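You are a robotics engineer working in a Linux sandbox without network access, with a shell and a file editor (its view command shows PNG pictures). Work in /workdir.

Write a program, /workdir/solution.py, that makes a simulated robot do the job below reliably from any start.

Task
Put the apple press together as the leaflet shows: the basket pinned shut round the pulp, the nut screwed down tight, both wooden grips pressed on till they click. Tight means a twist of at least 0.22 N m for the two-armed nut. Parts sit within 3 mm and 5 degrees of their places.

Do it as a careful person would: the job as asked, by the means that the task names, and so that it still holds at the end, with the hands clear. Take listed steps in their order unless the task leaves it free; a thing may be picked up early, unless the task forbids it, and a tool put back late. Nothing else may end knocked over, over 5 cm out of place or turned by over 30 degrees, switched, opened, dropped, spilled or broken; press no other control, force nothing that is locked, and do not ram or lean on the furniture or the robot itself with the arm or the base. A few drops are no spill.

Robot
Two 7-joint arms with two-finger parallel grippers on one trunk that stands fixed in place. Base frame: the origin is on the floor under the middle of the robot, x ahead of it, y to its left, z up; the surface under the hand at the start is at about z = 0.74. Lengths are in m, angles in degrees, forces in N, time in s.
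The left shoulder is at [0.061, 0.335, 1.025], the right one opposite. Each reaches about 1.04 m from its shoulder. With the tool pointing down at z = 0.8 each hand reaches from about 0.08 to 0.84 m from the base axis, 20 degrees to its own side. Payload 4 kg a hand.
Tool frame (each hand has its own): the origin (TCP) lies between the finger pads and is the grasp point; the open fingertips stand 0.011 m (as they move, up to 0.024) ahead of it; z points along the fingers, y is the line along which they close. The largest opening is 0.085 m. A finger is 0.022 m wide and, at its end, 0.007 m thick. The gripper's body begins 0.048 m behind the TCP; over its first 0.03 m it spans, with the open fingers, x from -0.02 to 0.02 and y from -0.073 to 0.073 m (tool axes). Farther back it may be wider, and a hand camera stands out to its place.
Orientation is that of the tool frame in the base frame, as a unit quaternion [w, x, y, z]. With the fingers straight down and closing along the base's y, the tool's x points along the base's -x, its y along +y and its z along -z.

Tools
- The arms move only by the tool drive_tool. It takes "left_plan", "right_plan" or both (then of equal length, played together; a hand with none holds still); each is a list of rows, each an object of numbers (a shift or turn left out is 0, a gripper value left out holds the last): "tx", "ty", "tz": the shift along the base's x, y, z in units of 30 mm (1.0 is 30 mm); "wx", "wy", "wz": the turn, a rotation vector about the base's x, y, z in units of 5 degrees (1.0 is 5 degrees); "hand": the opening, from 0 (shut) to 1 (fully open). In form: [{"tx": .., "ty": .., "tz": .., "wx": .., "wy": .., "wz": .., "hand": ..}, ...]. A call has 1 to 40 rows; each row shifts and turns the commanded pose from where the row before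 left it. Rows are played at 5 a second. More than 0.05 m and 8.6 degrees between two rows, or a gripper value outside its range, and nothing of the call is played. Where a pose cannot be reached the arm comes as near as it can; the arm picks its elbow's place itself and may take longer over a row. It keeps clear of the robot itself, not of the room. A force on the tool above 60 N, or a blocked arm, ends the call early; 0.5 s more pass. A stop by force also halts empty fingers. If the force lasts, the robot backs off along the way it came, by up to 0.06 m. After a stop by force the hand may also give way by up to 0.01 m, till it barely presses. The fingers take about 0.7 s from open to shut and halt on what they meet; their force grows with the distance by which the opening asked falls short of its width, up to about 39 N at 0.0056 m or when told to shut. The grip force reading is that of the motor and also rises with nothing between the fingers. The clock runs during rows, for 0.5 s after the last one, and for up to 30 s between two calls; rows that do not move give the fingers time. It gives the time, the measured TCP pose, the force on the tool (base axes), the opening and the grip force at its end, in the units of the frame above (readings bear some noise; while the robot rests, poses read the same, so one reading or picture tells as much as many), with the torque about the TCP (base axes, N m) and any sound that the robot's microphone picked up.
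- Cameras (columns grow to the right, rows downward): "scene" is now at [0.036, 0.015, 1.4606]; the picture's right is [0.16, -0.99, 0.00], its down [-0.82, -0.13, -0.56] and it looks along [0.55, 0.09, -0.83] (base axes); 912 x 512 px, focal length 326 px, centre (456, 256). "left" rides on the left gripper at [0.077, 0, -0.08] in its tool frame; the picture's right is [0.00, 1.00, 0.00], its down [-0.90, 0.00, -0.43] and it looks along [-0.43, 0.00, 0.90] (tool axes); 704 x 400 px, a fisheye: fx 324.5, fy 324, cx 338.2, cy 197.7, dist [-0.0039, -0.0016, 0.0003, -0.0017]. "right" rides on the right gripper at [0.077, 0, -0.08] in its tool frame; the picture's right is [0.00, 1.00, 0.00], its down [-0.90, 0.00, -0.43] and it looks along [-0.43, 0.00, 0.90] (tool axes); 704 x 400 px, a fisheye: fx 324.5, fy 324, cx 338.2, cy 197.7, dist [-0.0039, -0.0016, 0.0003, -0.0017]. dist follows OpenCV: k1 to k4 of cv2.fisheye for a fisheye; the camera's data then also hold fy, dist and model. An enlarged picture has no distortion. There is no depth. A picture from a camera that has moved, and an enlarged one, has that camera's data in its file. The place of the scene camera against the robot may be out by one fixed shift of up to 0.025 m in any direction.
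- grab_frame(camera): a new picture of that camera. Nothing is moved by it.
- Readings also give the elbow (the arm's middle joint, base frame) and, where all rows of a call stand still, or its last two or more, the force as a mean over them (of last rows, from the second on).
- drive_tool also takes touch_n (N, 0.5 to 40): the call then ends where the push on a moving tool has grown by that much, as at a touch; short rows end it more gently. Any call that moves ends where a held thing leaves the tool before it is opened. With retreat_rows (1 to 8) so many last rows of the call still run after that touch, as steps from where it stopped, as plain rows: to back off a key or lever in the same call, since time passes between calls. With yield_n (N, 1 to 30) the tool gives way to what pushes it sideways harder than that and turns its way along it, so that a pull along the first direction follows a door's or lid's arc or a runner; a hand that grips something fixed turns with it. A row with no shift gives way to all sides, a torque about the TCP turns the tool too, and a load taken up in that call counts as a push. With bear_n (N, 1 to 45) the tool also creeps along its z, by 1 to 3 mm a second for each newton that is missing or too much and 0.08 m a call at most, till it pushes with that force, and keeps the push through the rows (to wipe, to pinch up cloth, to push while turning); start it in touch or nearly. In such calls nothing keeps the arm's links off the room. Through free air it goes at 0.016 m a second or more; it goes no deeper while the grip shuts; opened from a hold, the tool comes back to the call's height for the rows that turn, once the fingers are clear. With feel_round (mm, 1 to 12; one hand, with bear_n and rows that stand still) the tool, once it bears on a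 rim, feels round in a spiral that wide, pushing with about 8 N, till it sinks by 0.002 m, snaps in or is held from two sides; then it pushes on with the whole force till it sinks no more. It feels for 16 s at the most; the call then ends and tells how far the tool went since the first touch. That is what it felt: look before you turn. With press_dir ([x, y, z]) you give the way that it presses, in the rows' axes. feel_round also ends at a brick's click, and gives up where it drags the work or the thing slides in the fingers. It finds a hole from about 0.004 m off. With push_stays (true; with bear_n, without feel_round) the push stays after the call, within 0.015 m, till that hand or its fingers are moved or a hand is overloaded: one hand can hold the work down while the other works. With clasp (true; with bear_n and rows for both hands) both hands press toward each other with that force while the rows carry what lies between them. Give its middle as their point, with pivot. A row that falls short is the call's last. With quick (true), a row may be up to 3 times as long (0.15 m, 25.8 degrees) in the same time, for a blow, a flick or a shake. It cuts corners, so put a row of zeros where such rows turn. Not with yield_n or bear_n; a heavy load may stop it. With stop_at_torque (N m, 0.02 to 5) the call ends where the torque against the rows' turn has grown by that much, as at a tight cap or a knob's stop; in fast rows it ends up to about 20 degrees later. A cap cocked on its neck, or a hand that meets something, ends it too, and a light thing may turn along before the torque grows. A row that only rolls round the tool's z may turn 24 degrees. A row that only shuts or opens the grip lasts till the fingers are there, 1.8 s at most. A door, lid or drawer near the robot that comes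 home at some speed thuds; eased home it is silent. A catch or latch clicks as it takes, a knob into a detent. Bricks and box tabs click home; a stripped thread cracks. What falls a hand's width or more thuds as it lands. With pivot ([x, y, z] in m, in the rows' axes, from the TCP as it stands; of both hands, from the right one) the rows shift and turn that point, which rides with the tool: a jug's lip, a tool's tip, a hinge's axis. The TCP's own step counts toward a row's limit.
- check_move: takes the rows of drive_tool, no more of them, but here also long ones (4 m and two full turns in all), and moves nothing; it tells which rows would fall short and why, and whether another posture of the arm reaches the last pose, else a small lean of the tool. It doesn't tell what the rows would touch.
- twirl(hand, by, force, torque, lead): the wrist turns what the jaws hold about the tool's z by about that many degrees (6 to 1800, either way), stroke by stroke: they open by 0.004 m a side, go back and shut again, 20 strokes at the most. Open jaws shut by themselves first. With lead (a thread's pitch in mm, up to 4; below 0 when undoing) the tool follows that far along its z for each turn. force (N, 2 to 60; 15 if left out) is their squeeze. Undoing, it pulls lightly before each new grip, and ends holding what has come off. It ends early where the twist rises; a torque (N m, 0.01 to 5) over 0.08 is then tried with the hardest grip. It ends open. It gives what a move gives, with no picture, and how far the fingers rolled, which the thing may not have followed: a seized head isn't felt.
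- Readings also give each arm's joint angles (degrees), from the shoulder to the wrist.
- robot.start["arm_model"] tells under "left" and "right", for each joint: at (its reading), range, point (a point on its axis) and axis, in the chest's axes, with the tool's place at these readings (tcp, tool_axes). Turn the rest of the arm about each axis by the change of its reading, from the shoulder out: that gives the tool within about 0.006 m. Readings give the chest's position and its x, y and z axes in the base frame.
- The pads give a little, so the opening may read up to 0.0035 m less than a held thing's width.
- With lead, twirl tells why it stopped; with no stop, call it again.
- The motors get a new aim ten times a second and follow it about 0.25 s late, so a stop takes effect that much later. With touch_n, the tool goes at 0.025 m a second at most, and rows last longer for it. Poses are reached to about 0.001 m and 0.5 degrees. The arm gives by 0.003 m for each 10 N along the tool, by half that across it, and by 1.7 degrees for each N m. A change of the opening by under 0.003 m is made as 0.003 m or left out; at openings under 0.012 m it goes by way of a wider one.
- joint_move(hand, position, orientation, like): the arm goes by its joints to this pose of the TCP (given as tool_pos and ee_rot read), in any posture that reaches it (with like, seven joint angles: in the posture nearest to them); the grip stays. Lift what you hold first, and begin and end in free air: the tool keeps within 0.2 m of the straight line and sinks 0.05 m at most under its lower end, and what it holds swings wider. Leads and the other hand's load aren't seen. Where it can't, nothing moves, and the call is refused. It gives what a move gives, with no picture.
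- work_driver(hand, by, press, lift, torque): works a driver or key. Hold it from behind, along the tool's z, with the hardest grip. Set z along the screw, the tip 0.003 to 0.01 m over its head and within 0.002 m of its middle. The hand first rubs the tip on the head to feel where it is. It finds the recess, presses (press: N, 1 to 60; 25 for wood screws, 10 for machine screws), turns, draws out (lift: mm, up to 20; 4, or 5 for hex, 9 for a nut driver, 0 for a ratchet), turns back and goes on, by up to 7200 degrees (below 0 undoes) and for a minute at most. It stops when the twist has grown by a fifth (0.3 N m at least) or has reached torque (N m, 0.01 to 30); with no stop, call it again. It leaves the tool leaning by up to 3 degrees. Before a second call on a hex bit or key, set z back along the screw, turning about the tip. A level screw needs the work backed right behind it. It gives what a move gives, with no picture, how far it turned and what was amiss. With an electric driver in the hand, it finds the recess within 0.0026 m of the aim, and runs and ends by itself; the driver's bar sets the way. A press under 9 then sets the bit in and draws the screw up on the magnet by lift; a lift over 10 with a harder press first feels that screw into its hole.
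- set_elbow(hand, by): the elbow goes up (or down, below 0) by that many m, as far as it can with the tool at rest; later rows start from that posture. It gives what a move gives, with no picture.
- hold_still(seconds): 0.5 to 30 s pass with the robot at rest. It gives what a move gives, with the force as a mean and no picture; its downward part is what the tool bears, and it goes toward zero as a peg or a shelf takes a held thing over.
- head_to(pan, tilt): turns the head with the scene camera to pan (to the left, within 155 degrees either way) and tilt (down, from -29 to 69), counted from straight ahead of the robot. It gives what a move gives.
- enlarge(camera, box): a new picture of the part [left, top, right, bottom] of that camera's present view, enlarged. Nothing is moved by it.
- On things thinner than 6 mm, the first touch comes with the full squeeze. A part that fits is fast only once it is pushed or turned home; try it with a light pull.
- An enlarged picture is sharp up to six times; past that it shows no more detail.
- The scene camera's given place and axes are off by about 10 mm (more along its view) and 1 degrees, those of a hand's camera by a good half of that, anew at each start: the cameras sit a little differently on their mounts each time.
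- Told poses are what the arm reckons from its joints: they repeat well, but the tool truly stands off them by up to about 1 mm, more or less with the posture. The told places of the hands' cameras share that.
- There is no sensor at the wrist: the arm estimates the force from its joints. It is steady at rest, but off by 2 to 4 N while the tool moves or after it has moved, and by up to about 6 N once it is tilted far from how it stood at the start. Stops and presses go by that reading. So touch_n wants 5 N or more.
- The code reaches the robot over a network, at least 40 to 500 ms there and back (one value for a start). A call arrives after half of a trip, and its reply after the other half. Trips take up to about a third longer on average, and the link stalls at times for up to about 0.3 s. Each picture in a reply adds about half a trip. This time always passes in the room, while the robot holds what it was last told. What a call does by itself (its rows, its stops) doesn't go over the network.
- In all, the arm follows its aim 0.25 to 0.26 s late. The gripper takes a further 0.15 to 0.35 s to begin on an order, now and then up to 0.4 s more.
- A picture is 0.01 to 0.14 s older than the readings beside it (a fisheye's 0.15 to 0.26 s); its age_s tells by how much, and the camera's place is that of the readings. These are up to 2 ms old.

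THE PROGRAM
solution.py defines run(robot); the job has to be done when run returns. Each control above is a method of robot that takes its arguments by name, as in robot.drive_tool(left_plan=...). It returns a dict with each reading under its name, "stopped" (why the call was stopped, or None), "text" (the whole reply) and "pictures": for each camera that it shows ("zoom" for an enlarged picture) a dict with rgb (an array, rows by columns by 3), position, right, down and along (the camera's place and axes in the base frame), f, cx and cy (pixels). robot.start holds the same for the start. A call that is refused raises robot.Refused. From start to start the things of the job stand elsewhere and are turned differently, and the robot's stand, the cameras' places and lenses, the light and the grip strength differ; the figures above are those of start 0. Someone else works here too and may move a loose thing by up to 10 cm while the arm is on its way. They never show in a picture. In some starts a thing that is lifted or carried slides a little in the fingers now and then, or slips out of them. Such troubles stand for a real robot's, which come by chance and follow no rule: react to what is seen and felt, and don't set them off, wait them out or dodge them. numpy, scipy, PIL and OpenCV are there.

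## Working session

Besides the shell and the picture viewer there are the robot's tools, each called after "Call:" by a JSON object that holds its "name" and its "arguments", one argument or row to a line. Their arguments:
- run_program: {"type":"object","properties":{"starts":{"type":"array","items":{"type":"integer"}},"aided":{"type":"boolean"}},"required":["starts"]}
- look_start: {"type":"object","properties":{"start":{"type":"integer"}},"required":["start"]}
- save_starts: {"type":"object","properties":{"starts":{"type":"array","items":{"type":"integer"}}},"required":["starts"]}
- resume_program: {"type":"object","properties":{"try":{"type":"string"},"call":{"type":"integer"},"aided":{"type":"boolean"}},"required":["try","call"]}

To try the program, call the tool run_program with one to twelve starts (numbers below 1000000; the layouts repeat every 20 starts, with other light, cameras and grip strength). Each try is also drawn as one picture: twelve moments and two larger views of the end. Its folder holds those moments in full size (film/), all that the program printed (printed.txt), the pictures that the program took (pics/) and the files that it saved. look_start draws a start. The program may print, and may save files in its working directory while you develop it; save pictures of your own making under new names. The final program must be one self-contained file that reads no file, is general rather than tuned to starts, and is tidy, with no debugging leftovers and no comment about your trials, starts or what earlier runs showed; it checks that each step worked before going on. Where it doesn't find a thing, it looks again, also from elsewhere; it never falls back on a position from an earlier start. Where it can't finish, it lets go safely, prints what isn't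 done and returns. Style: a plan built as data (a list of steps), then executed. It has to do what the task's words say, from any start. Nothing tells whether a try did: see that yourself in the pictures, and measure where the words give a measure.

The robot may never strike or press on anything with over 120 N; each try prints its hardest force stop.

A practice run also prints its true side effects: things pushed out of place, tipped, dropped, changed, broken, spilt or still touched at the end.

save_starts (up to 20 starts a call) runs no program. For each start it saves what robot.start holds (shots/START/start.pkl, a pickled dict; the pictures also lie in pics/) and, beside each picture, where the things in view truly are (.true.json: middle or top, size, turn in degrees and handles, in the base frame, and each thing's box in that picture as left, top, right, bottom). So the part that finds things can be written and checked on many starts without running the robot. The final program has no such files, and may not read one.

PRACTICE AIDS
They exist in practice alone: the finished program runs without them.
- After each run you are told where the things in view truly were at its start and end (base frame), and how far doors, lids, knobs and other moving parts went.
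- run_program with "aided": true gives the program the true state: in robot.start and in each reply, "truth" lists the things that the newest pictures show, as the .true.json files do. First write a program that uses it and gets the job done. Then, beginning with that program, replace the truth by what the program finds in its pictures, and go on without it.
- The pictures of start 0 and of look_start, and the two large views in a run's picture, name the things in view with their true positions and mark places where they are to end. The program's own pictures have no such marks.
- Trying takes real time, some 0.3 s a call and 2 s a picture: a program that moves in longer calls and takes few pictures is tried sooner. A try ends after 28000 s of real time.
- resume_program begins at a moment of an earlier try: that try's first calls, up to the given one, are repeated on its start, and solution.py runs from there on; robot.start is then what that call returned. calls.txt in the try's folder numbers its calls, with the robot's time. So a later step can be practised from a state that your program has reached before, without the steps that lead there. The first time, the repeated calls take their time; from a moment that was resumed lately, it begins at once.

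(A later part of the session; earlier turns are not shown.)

```bash
cd /workdir; ls dev; wc -l dev/p*.py; cat dev/p4_job.py
```

```text
aid.py
base0.py
build.sh
chaos.py
d0L.npy
d0R.npy
dbg.py
e1.py
e2.py
e3.py
e4.py
e5.py
e6.py
edit.py
ends.py
geo.py
lg.sh
lg2.sh
lib.py
meas.py
mkres.py
off.py
old
p1_shapes.py
p2_vision.py
p3_motion.py
p4_job.py
res.py
resume.pkl
rp.py
sheet.py
st.py
t.py
t1.py
t10.py
t11.py
t12.py
t13.py
t14.py
t15.py
t16.py
t17.py
t18.py
t19.py
t2.py
t20.py
t21.py
t22.py
t3.py
t4.py
t5.py
t6.py
t7.py
t8.py
t9.py
tr.py
  244 dev/p1_shapes.py
  220 dev/p2_vision.py
  215 dev/p3_motion.py
  704 dev/p4_job.py
 1383 total


# ---------------------------------------------------------------------------------------- parts

ROUND, ACROSS = range(0, 360, 15), (-90, 90)


def resting(shape, turn=(0, 0, 0), yaws=ROUND, lift=0):
    """Poses of a turned shape on the table, with its middle over the origin."""
    frame = pose(turn=turn) @ pose(-shape.middle)
    height = TABLE + lift * MM - carry(frame, shape.corners)[:, 2].min()
    return [pose(height * Z, yaw * Z) @ frame for yaw in yaws]


@dataclass
class Grasp:
    """The tool's pose in a part's frame, the part's width between the fingers, and how little it is liked."""
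    tool: np.ndarray
    width: float
    cost: float


def pinches(width, *styles, yaws=ROUND, place=np.eye(4), cost=0):
    """Grasps of a width (mm) about the z axis of place.

    A style is (pitch, how far the fingertips reach past that axis, their height), in degrees and mm.
    """
    return [Grasp(backed(place @ at(0, 0, 0, yaw) @ at(-past * np.sign(pitch), 0, height) @ pointing(0, pitch),
                         fingertip(width * MM)), width * MM, cost + abs(pitch) / 100 + 0.5 * (pitch < 0))
            for pitch, past, height in styles for yaw in yaws]


def both_ways(*styles):
    return [(side * pitch, past, height) for pitch, past, height in styles for side in (1, -1)]


@dataclass
class Kind:
    """What parts of one sort have in common.

    margin: half the width of its slimmest telling feature, in mm. proof: the quality of fit that tells it from
    other things. rests: its upright poses on the table; falls: lists of those it may take after a fall.
    grasps serve to put it on the press, aids only to set it straight. turns: yaws that serve as well on the press.
    """
    shape: Shape
    margin: float
    proof: float
    rests: list
    falls: list = ()
    grasps: list = ()
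    aids: list = ()
    turns: list = (0,)


def half_kind(shape):
    staves = {angle: at(0, 0, 0, angle) @ at(60.2, 0, 0) for angle in (0, -40, 40, -60, 60, -80, 80)}
    by_the_top = [grasp for stave in staves.values()
                  for grasp in pinches(9, (0, 0, 68), *both_ways((45, 4, 70)), yaws=ACROSS, place=stave, cost=1)]
    by_an_edge = [grasp for angle in (-80, 80)
                  for grasp in pinches(9, *both_ways((90, 7, 30)), yaws=ACROSS, place=staves[angle], cost=1)]
    return Kind(shape, 4, 0.65, resting(shape, yaws=range(0, 360, 6)),
                [resting(shape, side * 90 * Y, range(0, 360, 6)) for side in (1, -1)],
                pinches(9, *both_ways((25, 4, 68)), yaws=ACROSS, place=staves[0]), by_the_top + by_an_edge)


def ring_kind(shape, margin, width, tips):
    return Kind(shape, margin, 0.72, resting(shape, yaws=[0]), [resting(shape, 90 * Y)],
                pinches(width, (0, 0, tips)),
                pinches(width, *both_ways((25, 4, 6), (45, 8, 9), (90, 10, 5)))
                + pinches(width, *both_ways((45, -1, 9)), cost=2) + pinches(width - 2, *both_ways((45, -9, 9)), cost=4),
                ROUND)


def lengthwise(length, radius):
    """Grasps of a lying rod by its two ends."""
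    styles = (0, 0, 1 - radius), *both_ways((30, 2, 6.5 - radius), (50, 2, 9.5 - radius))
    return pinches(length, *styles, yaws=ACROSS, place=pose(length / 2 * MM * Z, -90 * Y), cost=1.5)


HOLDER_KIND = Kind(HOLDER, 4, 0.75, resting(HOLDER, yaws=range(0, 90, 10)))
PIN_KIND = Kind(PIN, 2.5, 0.72, [], [resting(PIN, 90 * Y), resting(PIN, 180 * Y, [0])],
                pinches(15, (0, 0, 35))
                + pinches(15, *both_ways((30, -3, 40.5), (45, -1.3, 38.2), (60, 1, 36.5)), cost=1),
                pinches(15, *both_ways((90, 6.5, 43), (135, 0, 45.5))) + lengthwise(54, 7.5)
                + pinches(6, *both_ways((90, 4, 16), (130, 0, 18)), cost=2), ROUND)
SPACER_KIND = ring_kind(SPACER, 3, 50, 1.5)
GRIP_KIND = Kind(GRIP, 3, 0.62, resting(GRIP, yaws=[0]), [resting(GRIP, 90 * Y), resting(GRIP, 180 * Y, [0])],
                 pinches(24, (0, 0, 12), (25, 3, 16))
                 + pinches(24, *both_ways((30, 0.5, 25.5), (45, 2.2, 23.2), (60, 4.5, 21.5)), cost=1),
                 pinches(24, *both_ways((90, 10.5, 28), (135, 2.2, 31.8))) + lengthwise(42, 11), ROUND)
NUT_KIND = Kind(NUT, 3, 0.58, resting(NUT, yaws=range(0, 180, 6)), [resting(NUT, 90 * X, range(0, 360, 6))],
                pinches(31, (0, 0, 4), yaws=(0, 180)),
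                pinches(31, *both_ways((25, 4, 7)), yaws=(0, 180))
                + [grasp for end in (-53, 53) for grasp in
                   pinches(8, *both_ways((45, 0, 28), (90, 6, 32)), yaws=ACROSS, place=at(end, 0, 0), cost=1)], ROUND)
KINDS = {
    "pan": Kind(PAN, 6, 0.5, resting(PAN, yaws=[0], lift=24)),
    "leaflet": Kind(LEAFLET, 10, 0.4, resting(LEAFLET, yaws=range(-40, 41, 4))),
    "black-eyed half": half_kind(BLACK_HALF),
    "red-eyed half": half_kind(RED_HALF),
    "disc": Kind(DISC, 5, 0.7, resting(DISC, yaws=[0]), [], pinches(40, (25, 3, 19)),
                 pinches(40, (0, 0, 19), *both_ways((40, 5, 22))), ROUND),
    "first holder": HOLDER_KIND, "second holder": HOLDER_KIND,
    "first pin": PIN_KIND, "second pin": PIN_KIND,
    "nut": NUT_KIND,
    "first spacer": SPACER_KIND, "second spacer": SPACER_KIND,
    "washer": ring_kind(WASHER, 2.5, 38, 1),
    "first grip": GRIP_KIND, "second grip": GRIP_KIND,
}
LOOKALIKES = {BLACK_HALF: RED_HALF, RED_HALF: BLACK_HALF}


@dataclass(eq=False)
class Part:
    """frame is where it was last seen, known tells whether that still holds, fitted whether it is on the press."""
    name: str
    kind: Kind
    frame: np.ndarray = None
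    known: bool = False
    fitted: bool = False

    @property
    def shape(self):
        return self.kind.shape

    @property
    def middle(self):
        return carry(self.frame, self.shape.middle)


@dataclass
class Seat:
    """Where a part belongs, in the frame of a base part, and how much higher it may come to rest."""
    base: str
    place: np.ndarray
    slack: float = 4 * MM


# ---------------------------------------------------------------------------------------- bench

OVERLOOKS = np.array([(0.5, 0.1), (0.5, 0.4), (0.48, -0.18), (0.66, 0.1), (0.35, 0.25), (0.35, -0.05),
                      (0.62, -0.32), (0.62, 0.5), (0.36, 0.52), (0.38, -0.38)])
PARKED = {"left": pose((0.42, 0.6, 1.12)) @ pointing(210), "right": pose((0.46, -0.48, 1.12)) @ pointing(160)}
NUDGES = [(0, 0), (0, 0), (1.2, 0), (-1.2, 0), (0, 1.2), (0, -1.2), (1.8, 1.8), (-1.8, -1.8), (1.8, -1.8), (-1.8, 1.8)]
TAKING, LEAVING = 0.02, 0.012  # how much wider than a part the fingers open


def leeway(frame):
    """How far a fit may shift (mm) and turn a part from a pose at which it rests."""
    return (10, 10, 0.3, 0, 0, 10) if tilt(frame) < 1 and frame[2, 3] < TABLE + 5 * MM else (6, 6, 1.5, 4, 4, 10)


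def best_fit(fits, lead=0):
    """The fit of the highest quality; the first one has so much of a lead."""
    first, *others = fits
    return max([first, *others], key=lambda fit: fit.quality + lead * (fit is first))


class Bench:
    """The robot's two hands, of which one works at a time, and what it knows of the things on the table."""

    def __init__(self, robot):
        readings = dict(robot.start)
        self.hands = {side: Hand(robot, side, readings) for side in SHOULDERS}
        self.hand = None
        self.parts = {name: Part(name, kind) for name, kind in KINDS.items()}
        self.pan = self.parts["pan"]
        self.setbacks = 0
        self.chance = np.random.default_rng(0)

    def scenery(self, left_out=None):
        return [(part.shape, part.frame) for part in self.parts.values() if part.known and part is not left_out]

    def whim(self):
        """A small random cost that makes a choice come out differently after a setback."""
        return min(self.setbacks, 3) * 0.3 * self.chance.random()

    # Moving about

    def travel(self, goal, hovering=False):
        """Goes to a pose through free air, or with hovering to the lowest free pose over it.

        A load stays low over the table and rises only just before the press.
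        """
        hand = self.hand
        room, body, start = Room(self.scenery(hand.load)), hand.body, hand.tool
        margin, step = (0.018, 0.02) if hand.load else (0.03, 0.035)
        goal = room.clear(goal, body, margin) if hovering else goal
        low, high = sorted((start[2, 3], goal[2, 3]))

        def free_height(tool):
            if hand.load:
                tool = levelled(tool, high if apart(tool, self.pan.frame) < 0.17 else low)
            else:
                tool = levelled(tool, max(tool[2, 3], min(high, 0.9)))
            roomy = room.clear(tool, body, margin)
            return (roomy if hand.strain(roomy) < 4 else room.clear(tool, body, 0.01))[2, 3]

        poses = hand.path(start, goal, step)
        heights = np.array([start[2, 3], *map(free_height, poses), goal[2, 3]])
        heights = np.minimum(np.maximum.accumulate(heights), np.maximum.accumulate(heights[::-1])[::-1])
        hand.move(*(levelled(tool, heights[i:i + 3].max()) for i, tool in enumerate(poses)), goal, step=step)

    def park(self):
        """Takes the hand out of the way; by its joints if the arm is twisted, or stuck high over the table."""
        if hand := self.hand:
            try:
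                self.travel(PARKED[hand.side])
                if not hand.twisted:
                    return
            except Trouble:
                hand.move(levelled(hand.tool, max(hand.tool[2, 3], 1.05)))
            hand.jump(PARKED[hand.side])

    def use(self, hand):
        """Gives the work to a hand, untwisted and with the other one out of its way."""
        if hand is not self.hand:
            self.hand = next(other for other in self.hands.values() if other is not hand)
            self.park()
            self.hand = hand
        if hand.twisted:
            self.park()
        return hand

    def nearer_hand(self, point):
        return self.hands["left" if point[1] > MIDLINE else "right"]

    def overlook(self, spot):
        """A wide picture of the table from over a spot."""
        hand = self.use(self.nearer_hand(spot))
        self.travel(camera_over(spot, 1.18, hand.easy_yaw(spot), 14))
        hand.spread(WIDEST)
        return hand.look(np.append(spot, TABLE), 0.3)

    # Finding things

    def look_at(self, part, frame):
        return self.hand.look(carry(frame, part.shape.middle), 1.2 * part.shape.radius + 0.012)

    def fit(self, views, part, start, spread, **options):
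        return refine(views, part.shape, start, spread, blockers=self.scenery(part), **options)

    def is_taken(self, part, frame):
        """Whether a part at this pose would lie in another thing that is known."""
        points = carry(frame, part.shape.cloud)
        low, high = points[:, 2].min() + 4 * MM, points[:, 2].max() - MM
        for shape, place in self.scenery(part):
            other = carry(place, shape.cloud)
            tree = cKDTree(other[(low < other[:, 2]) & (other[:, 2] < high), :2])
            if np.mean(tree.query(points[:, :2])[0] < 5 * MM) > 0.4:
                return True
        return False

    def exposure(self, part, frame, eye):
        """The share of a part at this pose that no other thing hides from an eye."""
        points = carry(frame, some(part.shape.cloud, 80))
        hidden = [shape.hides(carry(inverse(place), eye), carry(inverse(place), points))
                  for shape, place in self.scenery(part)]
        return 1 - np.any(hidden, 0).mean()

    def evidence(self, view, part, fit, doubt=0):
        """How well a picture bears out a fit; 0 if it shows too little of the part or something else explains it."""
        def outline(shape):
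            return contrast(view, shape, fit.frame, grid(), 0.7 * part.kind.margin * MM)[0]

        in_view, in_all = (len(visible_edges(view, part.shape, fit.frame, 300, blockers).points)
                           for blockers in ([view.fingers, *self.scenery(part)], ()))
        rivals = [outline(other.shape) for other in self.parts.values()
                  if other.shape is LOOKALIKES.get(part.shape) and not other.known]
        shown = fit.quality > part.kind.proof - doubt and in_view > (0.4 - doubt) * in_all
        return fit.quality * outline(part.shape) * (shown and outline(part.shape) > max([0.15, *rivals]))

    def accept(self, view, part, fit):
        part.known = self.evidence(view, part, fit) > 0
        part.frame = fit.frame if part.known else part.frame
        return part.known

    def recognise(self, views, part, frame, postures):
        """Fits a part that is at about this pose, or there in another posture."""
        there, margin = pose(carry(frame, part.shape.middle) * (1, 1, 0)), part.kind.margin * MM
        starts = [search(views[0], part.shape, [there @ rest for rest in rests], grid(0.012, margin / 2), margin)[0][1]
                  for rests in postures]
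        return best_fit(self.fit(views, part, start, leeway(start)) for start in (frame, *starts))

    def sight(self, part, frame, postures):
        view = self.look_at(part, frame)
        return view, part, self.recognise([view], part, frame, postures)

    def inspect(self, part, frame, postures):
        """Looks from two sides whether a part is at about this pose; it may lean on something or lie on top of it."""
        middle, views = carry(frame, part.shape.middle), []
        hand = self.use(self.nearer_hand(middle))
        tools = {side: min((camera_on(middle, 0.2 + part.shape.radius, pose(turn=25 * toward(side)) @ pointing(yaw, 18))
                            for yaw in ROUND), key=hand.strain) for side in range(0, 360, 30)}
        costs = {side: hand.strain(tool) - 5 * self.exposure(part, frame, (tool @ CAMERA)[:3, 3]) + self.whim()
                 for side, tool in tools.items()}
        pairs = [pair for pair in combinations(costs, 2) if abs(wrap(pair[0] - pair[1])) >= 90]
        for side in sorted(min(pairs, key=lambda pair: costs[pair[0]] + costs[pair[1]]), key=costs.get):
            self.travel(tools[side], hovering=True)
            views.append(self.look_at(part, frame))
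        fit = self.recognise(views, part, frame, postures)
        if fit.quality < 0.9:
            turns = [0 * Z] + [angle * toward(side) for angle in (20, 40) for side in range(0, 360, 45)]
            leaning = [self.fit(views, part, pivoted(fit.frame, carry(fit.frame, part.shape.middle), turn),
                                (8, 8, 8, 15, 15, 15), reach=8 * MM) for turn in turns]
< truncated lines 368-470 >
...ere it can't be done."""
        tool = frame @ grasp.tool
        strain = hand.strain(raised(tool, 0.05))
        return strain + room.crowding(tool, grasp.width, grasp.width + wider) if strain < 2 else np.inf

    def plan(self, part, grasps, goals):
        """The best hand and grasp to take a part to one of some goals, given as (pose, cost); None if there is none."""
        room, best, least = Room(self.scenery(part)), None, np.inf
        for hand in self.hands.values():
            for grasp in grasps:
                slant = abs((part.frame @ grasp.tool)[2, 1])
                cost = grasp.cost + 5 * slant + self.whim() + self.cost(hand, room, part.frame, grasp, TAKING)
                if cost < least:
                    cost += min(extra + self.cost(hand, room, goal, grasp, LEAVING) for goal, extra in goals)
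                    best, least = ((hand, grasp), cost) if cost < least else (best, least)
        return best

    def best_goal(self, goals):
        """Of some goals for the load, given as (pose, cost), the one that suits the hand best."""
        hand = self.hand
        room, grasp = Room(self.scenery(hand.load)), Grasp(inverse(hand.hold), round(hand.opening, 3), 0)
        return min(goals, key=lambda goal: (goal[1] + self.cost(hand, room, goal[0], grasp, LEAVING),
                                            hand.strain(goal[0] @ grasp.tool) - 5 * (goal[0] @ grasp.tool)[2, 3]))[0]

    def seat_goals(self, part, seat):
        return [(self.seat_pose(seat) @ at(0, 0, 0, yaw), 0) for yaw in part.kind.turns]

    def table_goals(self, part):
        """Poses for a part on a free spot of the table; it is best upright, or else with its top toward the robot."""
        others = cKDTree(np.concatenate([carry(frame, shape.cloud)[:, :2] for shape, frame in self.scenery(part)]))
        spots = np.array([(x, y) for x in np.arange(0.52, 0.63, 0.02) for y in np.arange(-0.3, 0.5, 0.02)])
        merits = np.minimum(others.query(spots)[0] - part.shape.radius, 0.07)
        spot = spots[np.argmax(merits - 0.1 * np.linalg.norm(spots - part.middle[:2], axis=1))]
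        rests = [rest @ at(0, 0, 0, yaw) for rest in part.kind.rests or [at(0, 0, TABLE / MM)] for yaw in part.kind.turns]
        return [(pose((*spot, 0)) @ rest, angle_between(rest[:3, 2], 2 * Z - X) / 20)
                for rest in rests + sum(part.kind.falls, [])]

    def fetch(self, part, seat):
        """Takes a part up in a way that serves at its seat. One that lies badly for this is first set straight."""
        for _ in range(3):
            if not part.known:
                self.find_again(part)
            if choice := self.plan(part, part.kind.grasps, self.seat_goals(part, seat)):
                return self.pick(part, *choice)
            choice = self.plan(part, [*part.kind.grasps, *part.kind.aids], self.table_goals(part))
            if not choice:
                break
            self.pick(part, *choice)
            self.set_down()
        part.known = False
        raise Trouble(f"the fingers can't get at the {part.name}")

    def pick(self, part, hand, grasp):
        self.use(hand).spread(grasp.width + TAKING)
        expected = part.frame
        self.travel(backed(expected @ grasp.tool, 0.07))
        view = self.look_at(part, expected)
        if not self.accept(view, part, self.fit([view], part, expected, leeway(expected))):
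            raise Trouble(f"the {part.name} isn't where it was")
        goal = part.frame @ grasp.tool
        goal = raised(goal, max(-headroom(goal, grasp.width), 0))
        hand.move(backed(goal, 0.05))
        if hand.feel(goal, 5 * MM) < 3 * MM:
            hand.spread(0)
            if abs(hand.opening - grasp.width) < 4 * MM:
                hand.load, hand.hold = part, inverse(hand.tool) @ part.frame
                if self.see_load():
                    return self.lift()
            hand.spread(grasp.width + TAKING)
        part.known = False
        hand.move(backed(hand.tool, 0.07))
        raise Trouble(f"the fingers missed the {part.name}")

    def lift(self):
        """Lifts the load a little. One that has rolled under the pan is first drawn out from there."""
        hand, shift = self.hand, 2 * MM * Z
        points = carry(hand.load.frame, hand.load.shape.cloud)
        low = points[points[:, 2] < TABLE + 0.026]
        pan = cKDTree(carry(self.pan.frame, PAN.cloud)[:, :2])
        while len(low) and pan.query((low + shift)[:, :2])[0].min() < 6 * MM:
            shift += 5 * MM * toward(bearing(hand.load.middle - self.pan.frame[:3, 3]))
        hand.move(pose(shift) @ hand.tool, raised(pose(shift) @ hand.tool, 0.013), step=0.005)

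    def see_load(self):
        """Measures how the part lies in the fingers, where it may have slid. Tells whether it was seen there."""
        hand, part = self.hand, self.hand.load
        view = hand.look(part.middle, 1.15 * part.shape.radius + 0.005)
        fit = self.fit([view], part, part.frame, (1.5, 0.5, 3, 1, 2, 1.5), axes=hand.tool, reach=3 * MM)
        if fit.quality < 0.8:
            slid = [self.fit([view], part, raised(part.frame, drop * MM), (3, 1, 3, 2, 6, 2), axes=hand.tool)
                    for drop in (4, 0, -4, -8, -12)]
            fit = best_fit([fit, *slid], lead=0.05)
        if fit.quality > 0.5:
            part.frame, hand.hold = fit.frame, inverse(hand.tool) @ fit.frame
        return fit.quality > 0.5

    def see_work(self, base):
        """Measures the load and the part that it goes on from one viewpoint, so that the camera's errors cancel."""
        view = self.see_press()
        if base is not self.pan:
            fit = self.fit([view], base, base.frame, (2, 2, 1, 0, 0, 2))
            base.frame = fit.frame if fit.quality > 0.5 else base.frame
        if not self.see_load():
            raise Trouble(f"the {self.hand.load.name} has shifted in the fingers")

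    def lower(self, seat):
        """Brings the load over its seat and feels it down; where it lands high, it is tried again a little aside."""
        hand, part, base = self.hand, self.hand.load, self.parts[seat.base]
        place = inverse(base.frame) @ self.best_goal(self.seat_goals(part, seat))
        self.travel(base.frame @ place @ inverse(hand.hold), hovering=True)
        for count, (x, y) in enumerate(NUDGES):
            self.see_work(base)
            goal = base.frame @ at(x, y, 0) @ place @ inverse(hand.hold)
            hand.move(levelled(goal, hand.tool[2, 3]))
            hand.feel(raised(goal, -4 * MM), force=min(6 + count, 10))
            self.see_load()
            error = inverse(base.frame @ place) @ part.frame
            if error[2, 3] < seat.slack and np.linalg.norm(error[:2, 3]) < 4 * MM:
                return
            hand.move(raised(hand.tool, 8 * MM))
        raise Trouble(f"the {part.name} doesn't go down onto its seat")

    def let_go(self):
        self.hand.spread(self.hand.opening + LEAVING)
        self.hand.move(backed(self.hand.tool, 0.04))

    def set_down(self):
        """Puts the load, if there is one, on a free spot of the table, or else straight down if the arm stays stuck."""
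        hand = self.hand
        if hand and (part := self.use(hand).load):
            goal = self.best_goal(self.table_goals(part)) @ inverse(hand.hold)
            try:
                self.travel(goal, hovering=True)
            except Trouble:
                if self.setbacks < 4 or not hand.load:
                    raise
                goal = levelled(hand.tool, TABLE)
            hand.feel(raised(goal, -4 * MM))
            self.let_go()
            part.known = False


# ---------------------------------------------------------------------------------------- steps

STIRS = pinches(42, (0, 0, 5), yaws=(0, 180))
PLAY = 48  # how far the fingers turn from there before they meet the nut's arms
FIRM = 0.33  # N m; the nut is tight at 0.22, and the torque reading may be off by the rest


def find_pan(bench):
    pan = bench.pan
    for spot in OVERLOOKS:
        view = bench.overlook(spot)
        score, frame = search(view, PAN, [pose((*spot, TABLE))], grid(0.2, 8 * MM), 6 * MM)[0]
        if score > 0.4:
            pan.frame, pan.known = locate_pan([view], frame, 0.015), True
            return
    raise Trouble("the pan is nowhere to be seen")


def calibrate(bench, side):
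    """Learns how a hand's camera sits on its mount, from views of the pan from several sides."""
    if bench.setbacks:
        find_pan(bench)
    hand, pan, views = bench.use(bench.hands[side]), bench.pan, []
    middle = carry(pan.frame, 0.08 * Z)
    yaw = hand.easy_yaw(middle)
    for turn in (-100, -40, 40, 100):
        tool = pose(turn=15 * toward(yaw + 90)) @ pointing(yaw + turn + 30 * bench.whim())
        bench.travel(camera_on(middle, 0.27, tool), hovering=True)
        views.append(hand.look(middle, 0.14))
    start = locate_pan(views, pan.frame, 0.03)
    fit = best_fit(refine(views, PAN, start, (10, 10, 0.3, 0, 0, 3), reach=reach * MM, mount_spread=(6, 6, 12, 1, 1, 1))
                   for reach in (12, 20, 28))
    if fit.quality < 0.62:
        raise Trouble(f"the pictures of the {side} camera don't agree on the pan")
    pan.frame, hand.mount = levelled(fit.frame, TABLE), hand.mount @ fit.change


def find_parts(bench):
    """Finds what stands on the table. A part that is missed here is searched for again when its turn comes."""
    bench.find([bench.parts["leaflet"]], np.roll(OVERLOOKS, -3, 0)[:4])
    bench.find([part for part in bench.parts.values() if part.name != "leaflet"], np.roll(OVERLOOKS, -1, 0))


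def set_on(bench, name, seat):
    """Puts a part on its seat. One that was lost right over it may have dropped into place."""
    part = bench.parts[name]
    lost_there = not part.known and part.frame is not None and apart(part.frame, bench.seat_pose(seat)) < 0.03
    if lost_there and bench.sits(part, seat):
        return
    bench.fetch(part, seat)
    bench.lower(seat)
    bench.let_go()
    part.known = False
    if not bench.sits(part, seat):
        raise Trouble(f"the {name} doesn't sit on its seat")


def stir(hand, nut, by, step):
    """Sets the open fingers on both sides of the nut's hub and pushes its arms round by up to so much.

    Tells whether the torque rose to well over the least that is tight.
    """
    start = max((nut.frame @ grasp.tool for grasp in STIRS), key=lambda tool: wrap(hand.wrist(tool) + 50))
    hand.spread(STIRS[0].width)
    hand.move(levelled(start, hand.tool[2, 3]), raised(start, 0.02))
    if hand.feel(start, 4 * MM) > 3 * MM:
        hand.move(raised(start, 0.04))
        raise Trouble("the fingers don't get in beside the nut's arms")
    stopped = not hand.roll(-np.clip(hand.wrist(start) + 110, PLAY + 30, PLAY + by), step, stop_at_torque=FIRM)
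    turned = wrap(lean_and_yaw(start)[1] - lean_and_yaw(hand.tool)[1] - 120) + 120 - PLAY
    nut.frame = nut.frame @ at(0, 0, -turned / 180, -max(turned, 0))
    hand.roll(8)
    hand.move(raised(hand.tool, 0.03))
    return stopped and turned > -6


def screw_down(bench, height):
    """Turns the nut down half a turn at a stroke, until a stroke meets a firm torque and two slow ones do so again."""
    nut, pan = bench.parts["nut"], bench.pan
    hand = bench.use(min(bench.hands.values(), key=lambda hand: min(hand.strain(nut.frame @ g.tool) for g in STIRS)))
    view, firm = bench.view_press(), 0
    for _ in range(36):
        fit = bench.see_upright(view, nut, nut.frame)
        if fit.quality < 0.5:
            raise Trouble("the nut can't be made out")
        place = inverse(pan.frame) @ fit.frame
        over = max(place[2, 3] / MM - height, 0)
        tight = firm >= 3 and over < 3
        nut.frame = pan.frame @ at(0, 0, height + over * (not tight), bearing(place[:3, 0]))
        if tight:
            return
        if firm > 3:
            raise Trouble("the nut jams before it is down")
        firm = (firm + 1) * (stir(hand, nut, 30, 3) if firm else stir(hand, nut, 180, 6))
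        view = bench.view_press() if firm >= 3 else bench.see_press()
    raise Trouble("the nut doesn't get tight")


def press_home(bench, name, seat):
    """Presses on a grip with the shut fingertips until it snaps onto its stud."""
    grip, room = bench.parts[name], Room(bench.scenery(bench.parts[name]))
    options = [(hand, push) for hand in bench.hands.values() for push in pinches(0, (0, 0, 42))]
    hand, push = min(options, key=lambda option: bench.cost(option[0], room, bench.seat_pose(seat), option[1], 0))
    bench.use(hand).spread(0)
    goal, snaps = bench.seat_pose(seat) @ push.tool, hand.snaps
    bench.travel(raised(goal, seat.slack + 0.008))
    for force in (18, 24, 30):
        hand.feel(raised(goal, -0.012), 1.5 * MM, force)
        hand.move(raised(hand.tool, 0.015))
        if hand.snaps > snaps:
            return
    raise Trouble(f"the {name} doesn't click")


STUDS = [Seat("nut", at(end, 0, 20), slack=12 * MM) for end in (53, -53)]
PLAN = [
    ("find the pan", find_pan, ()),
    ("calibrate the right camera", calibrate, ("right",)),
    ("calibrate the left camera", calibrate, ("left",)),
    ("find the parts", find_parts, ()),
    ("set the black-eyed half at the back", set_on, ("black-eyed half", Seat("pan", at(-1, 0, 30, 180)))),
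    ("set the red-eyed half at the spout", set_on, ("red-eyed half", Seat("pan", at(1, 0, 30)))),
    ("pin one side of the basket", set_on, ("first pin", Seat("pan", at(0.5, 80, 71)))),
    ("pin the other side of the basket", set_on, ("second pin", Seat("pan", at(0.5, -80, 71)))),
    ("lay the disc on the pulp", set_on, ("disc", Seat("pan", at(0, 0, 90)))),
    ("put on the first spacer", set_on, ("first spacer", Seat("pan", at(0, 0, 122)))),
    ("put on the second spacer", set_on, ("second spacer", Seat("pan", at(0, 0, 137)))),
    ("put on the washer", set_on, ("washer", Seat("pan", at(0, 0, 152)))),
    ("set the nut on the thread", set_on, ("nut", Seat("pan", at(0, 0, 172)))),
    ("screw the nut down tight", screw_down, (160,)),
    ("set the first grip on its stud", set_on, ("first grip", STUDS[0])),
    ("press the first grip home", press_home, ("first grip", STUDS[0])),
    ("set the second grip on its stud", set_on, ("second grip", STUDS[1])),
    ("press the second grip home", press_home, ("second grip", STUDS[1])),
]


def attempt(bench, action, *arguments):
    """Tries an action a few times, each time with empty hands. Tells whether it succeeded."""
    for bench.setbacks in range(6):
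        try:
            bench.set_down()
            action(bench, *arguments)
            return True
        except Trouble as trouble:
            print(f"Setback: {trouble}.")
    return False


def run(robot):
    bench, steps = Bench(robot), list(PLAN)
    while steps and attempt(bench, steps[0][1], *steps[0][2]):
        steps.pop(0)
    attempt(bench, Bench.park)
    print("Not done: " + "; ".join(title for title, _, _ in steps) + "." if steps else "The press is put together.")
```

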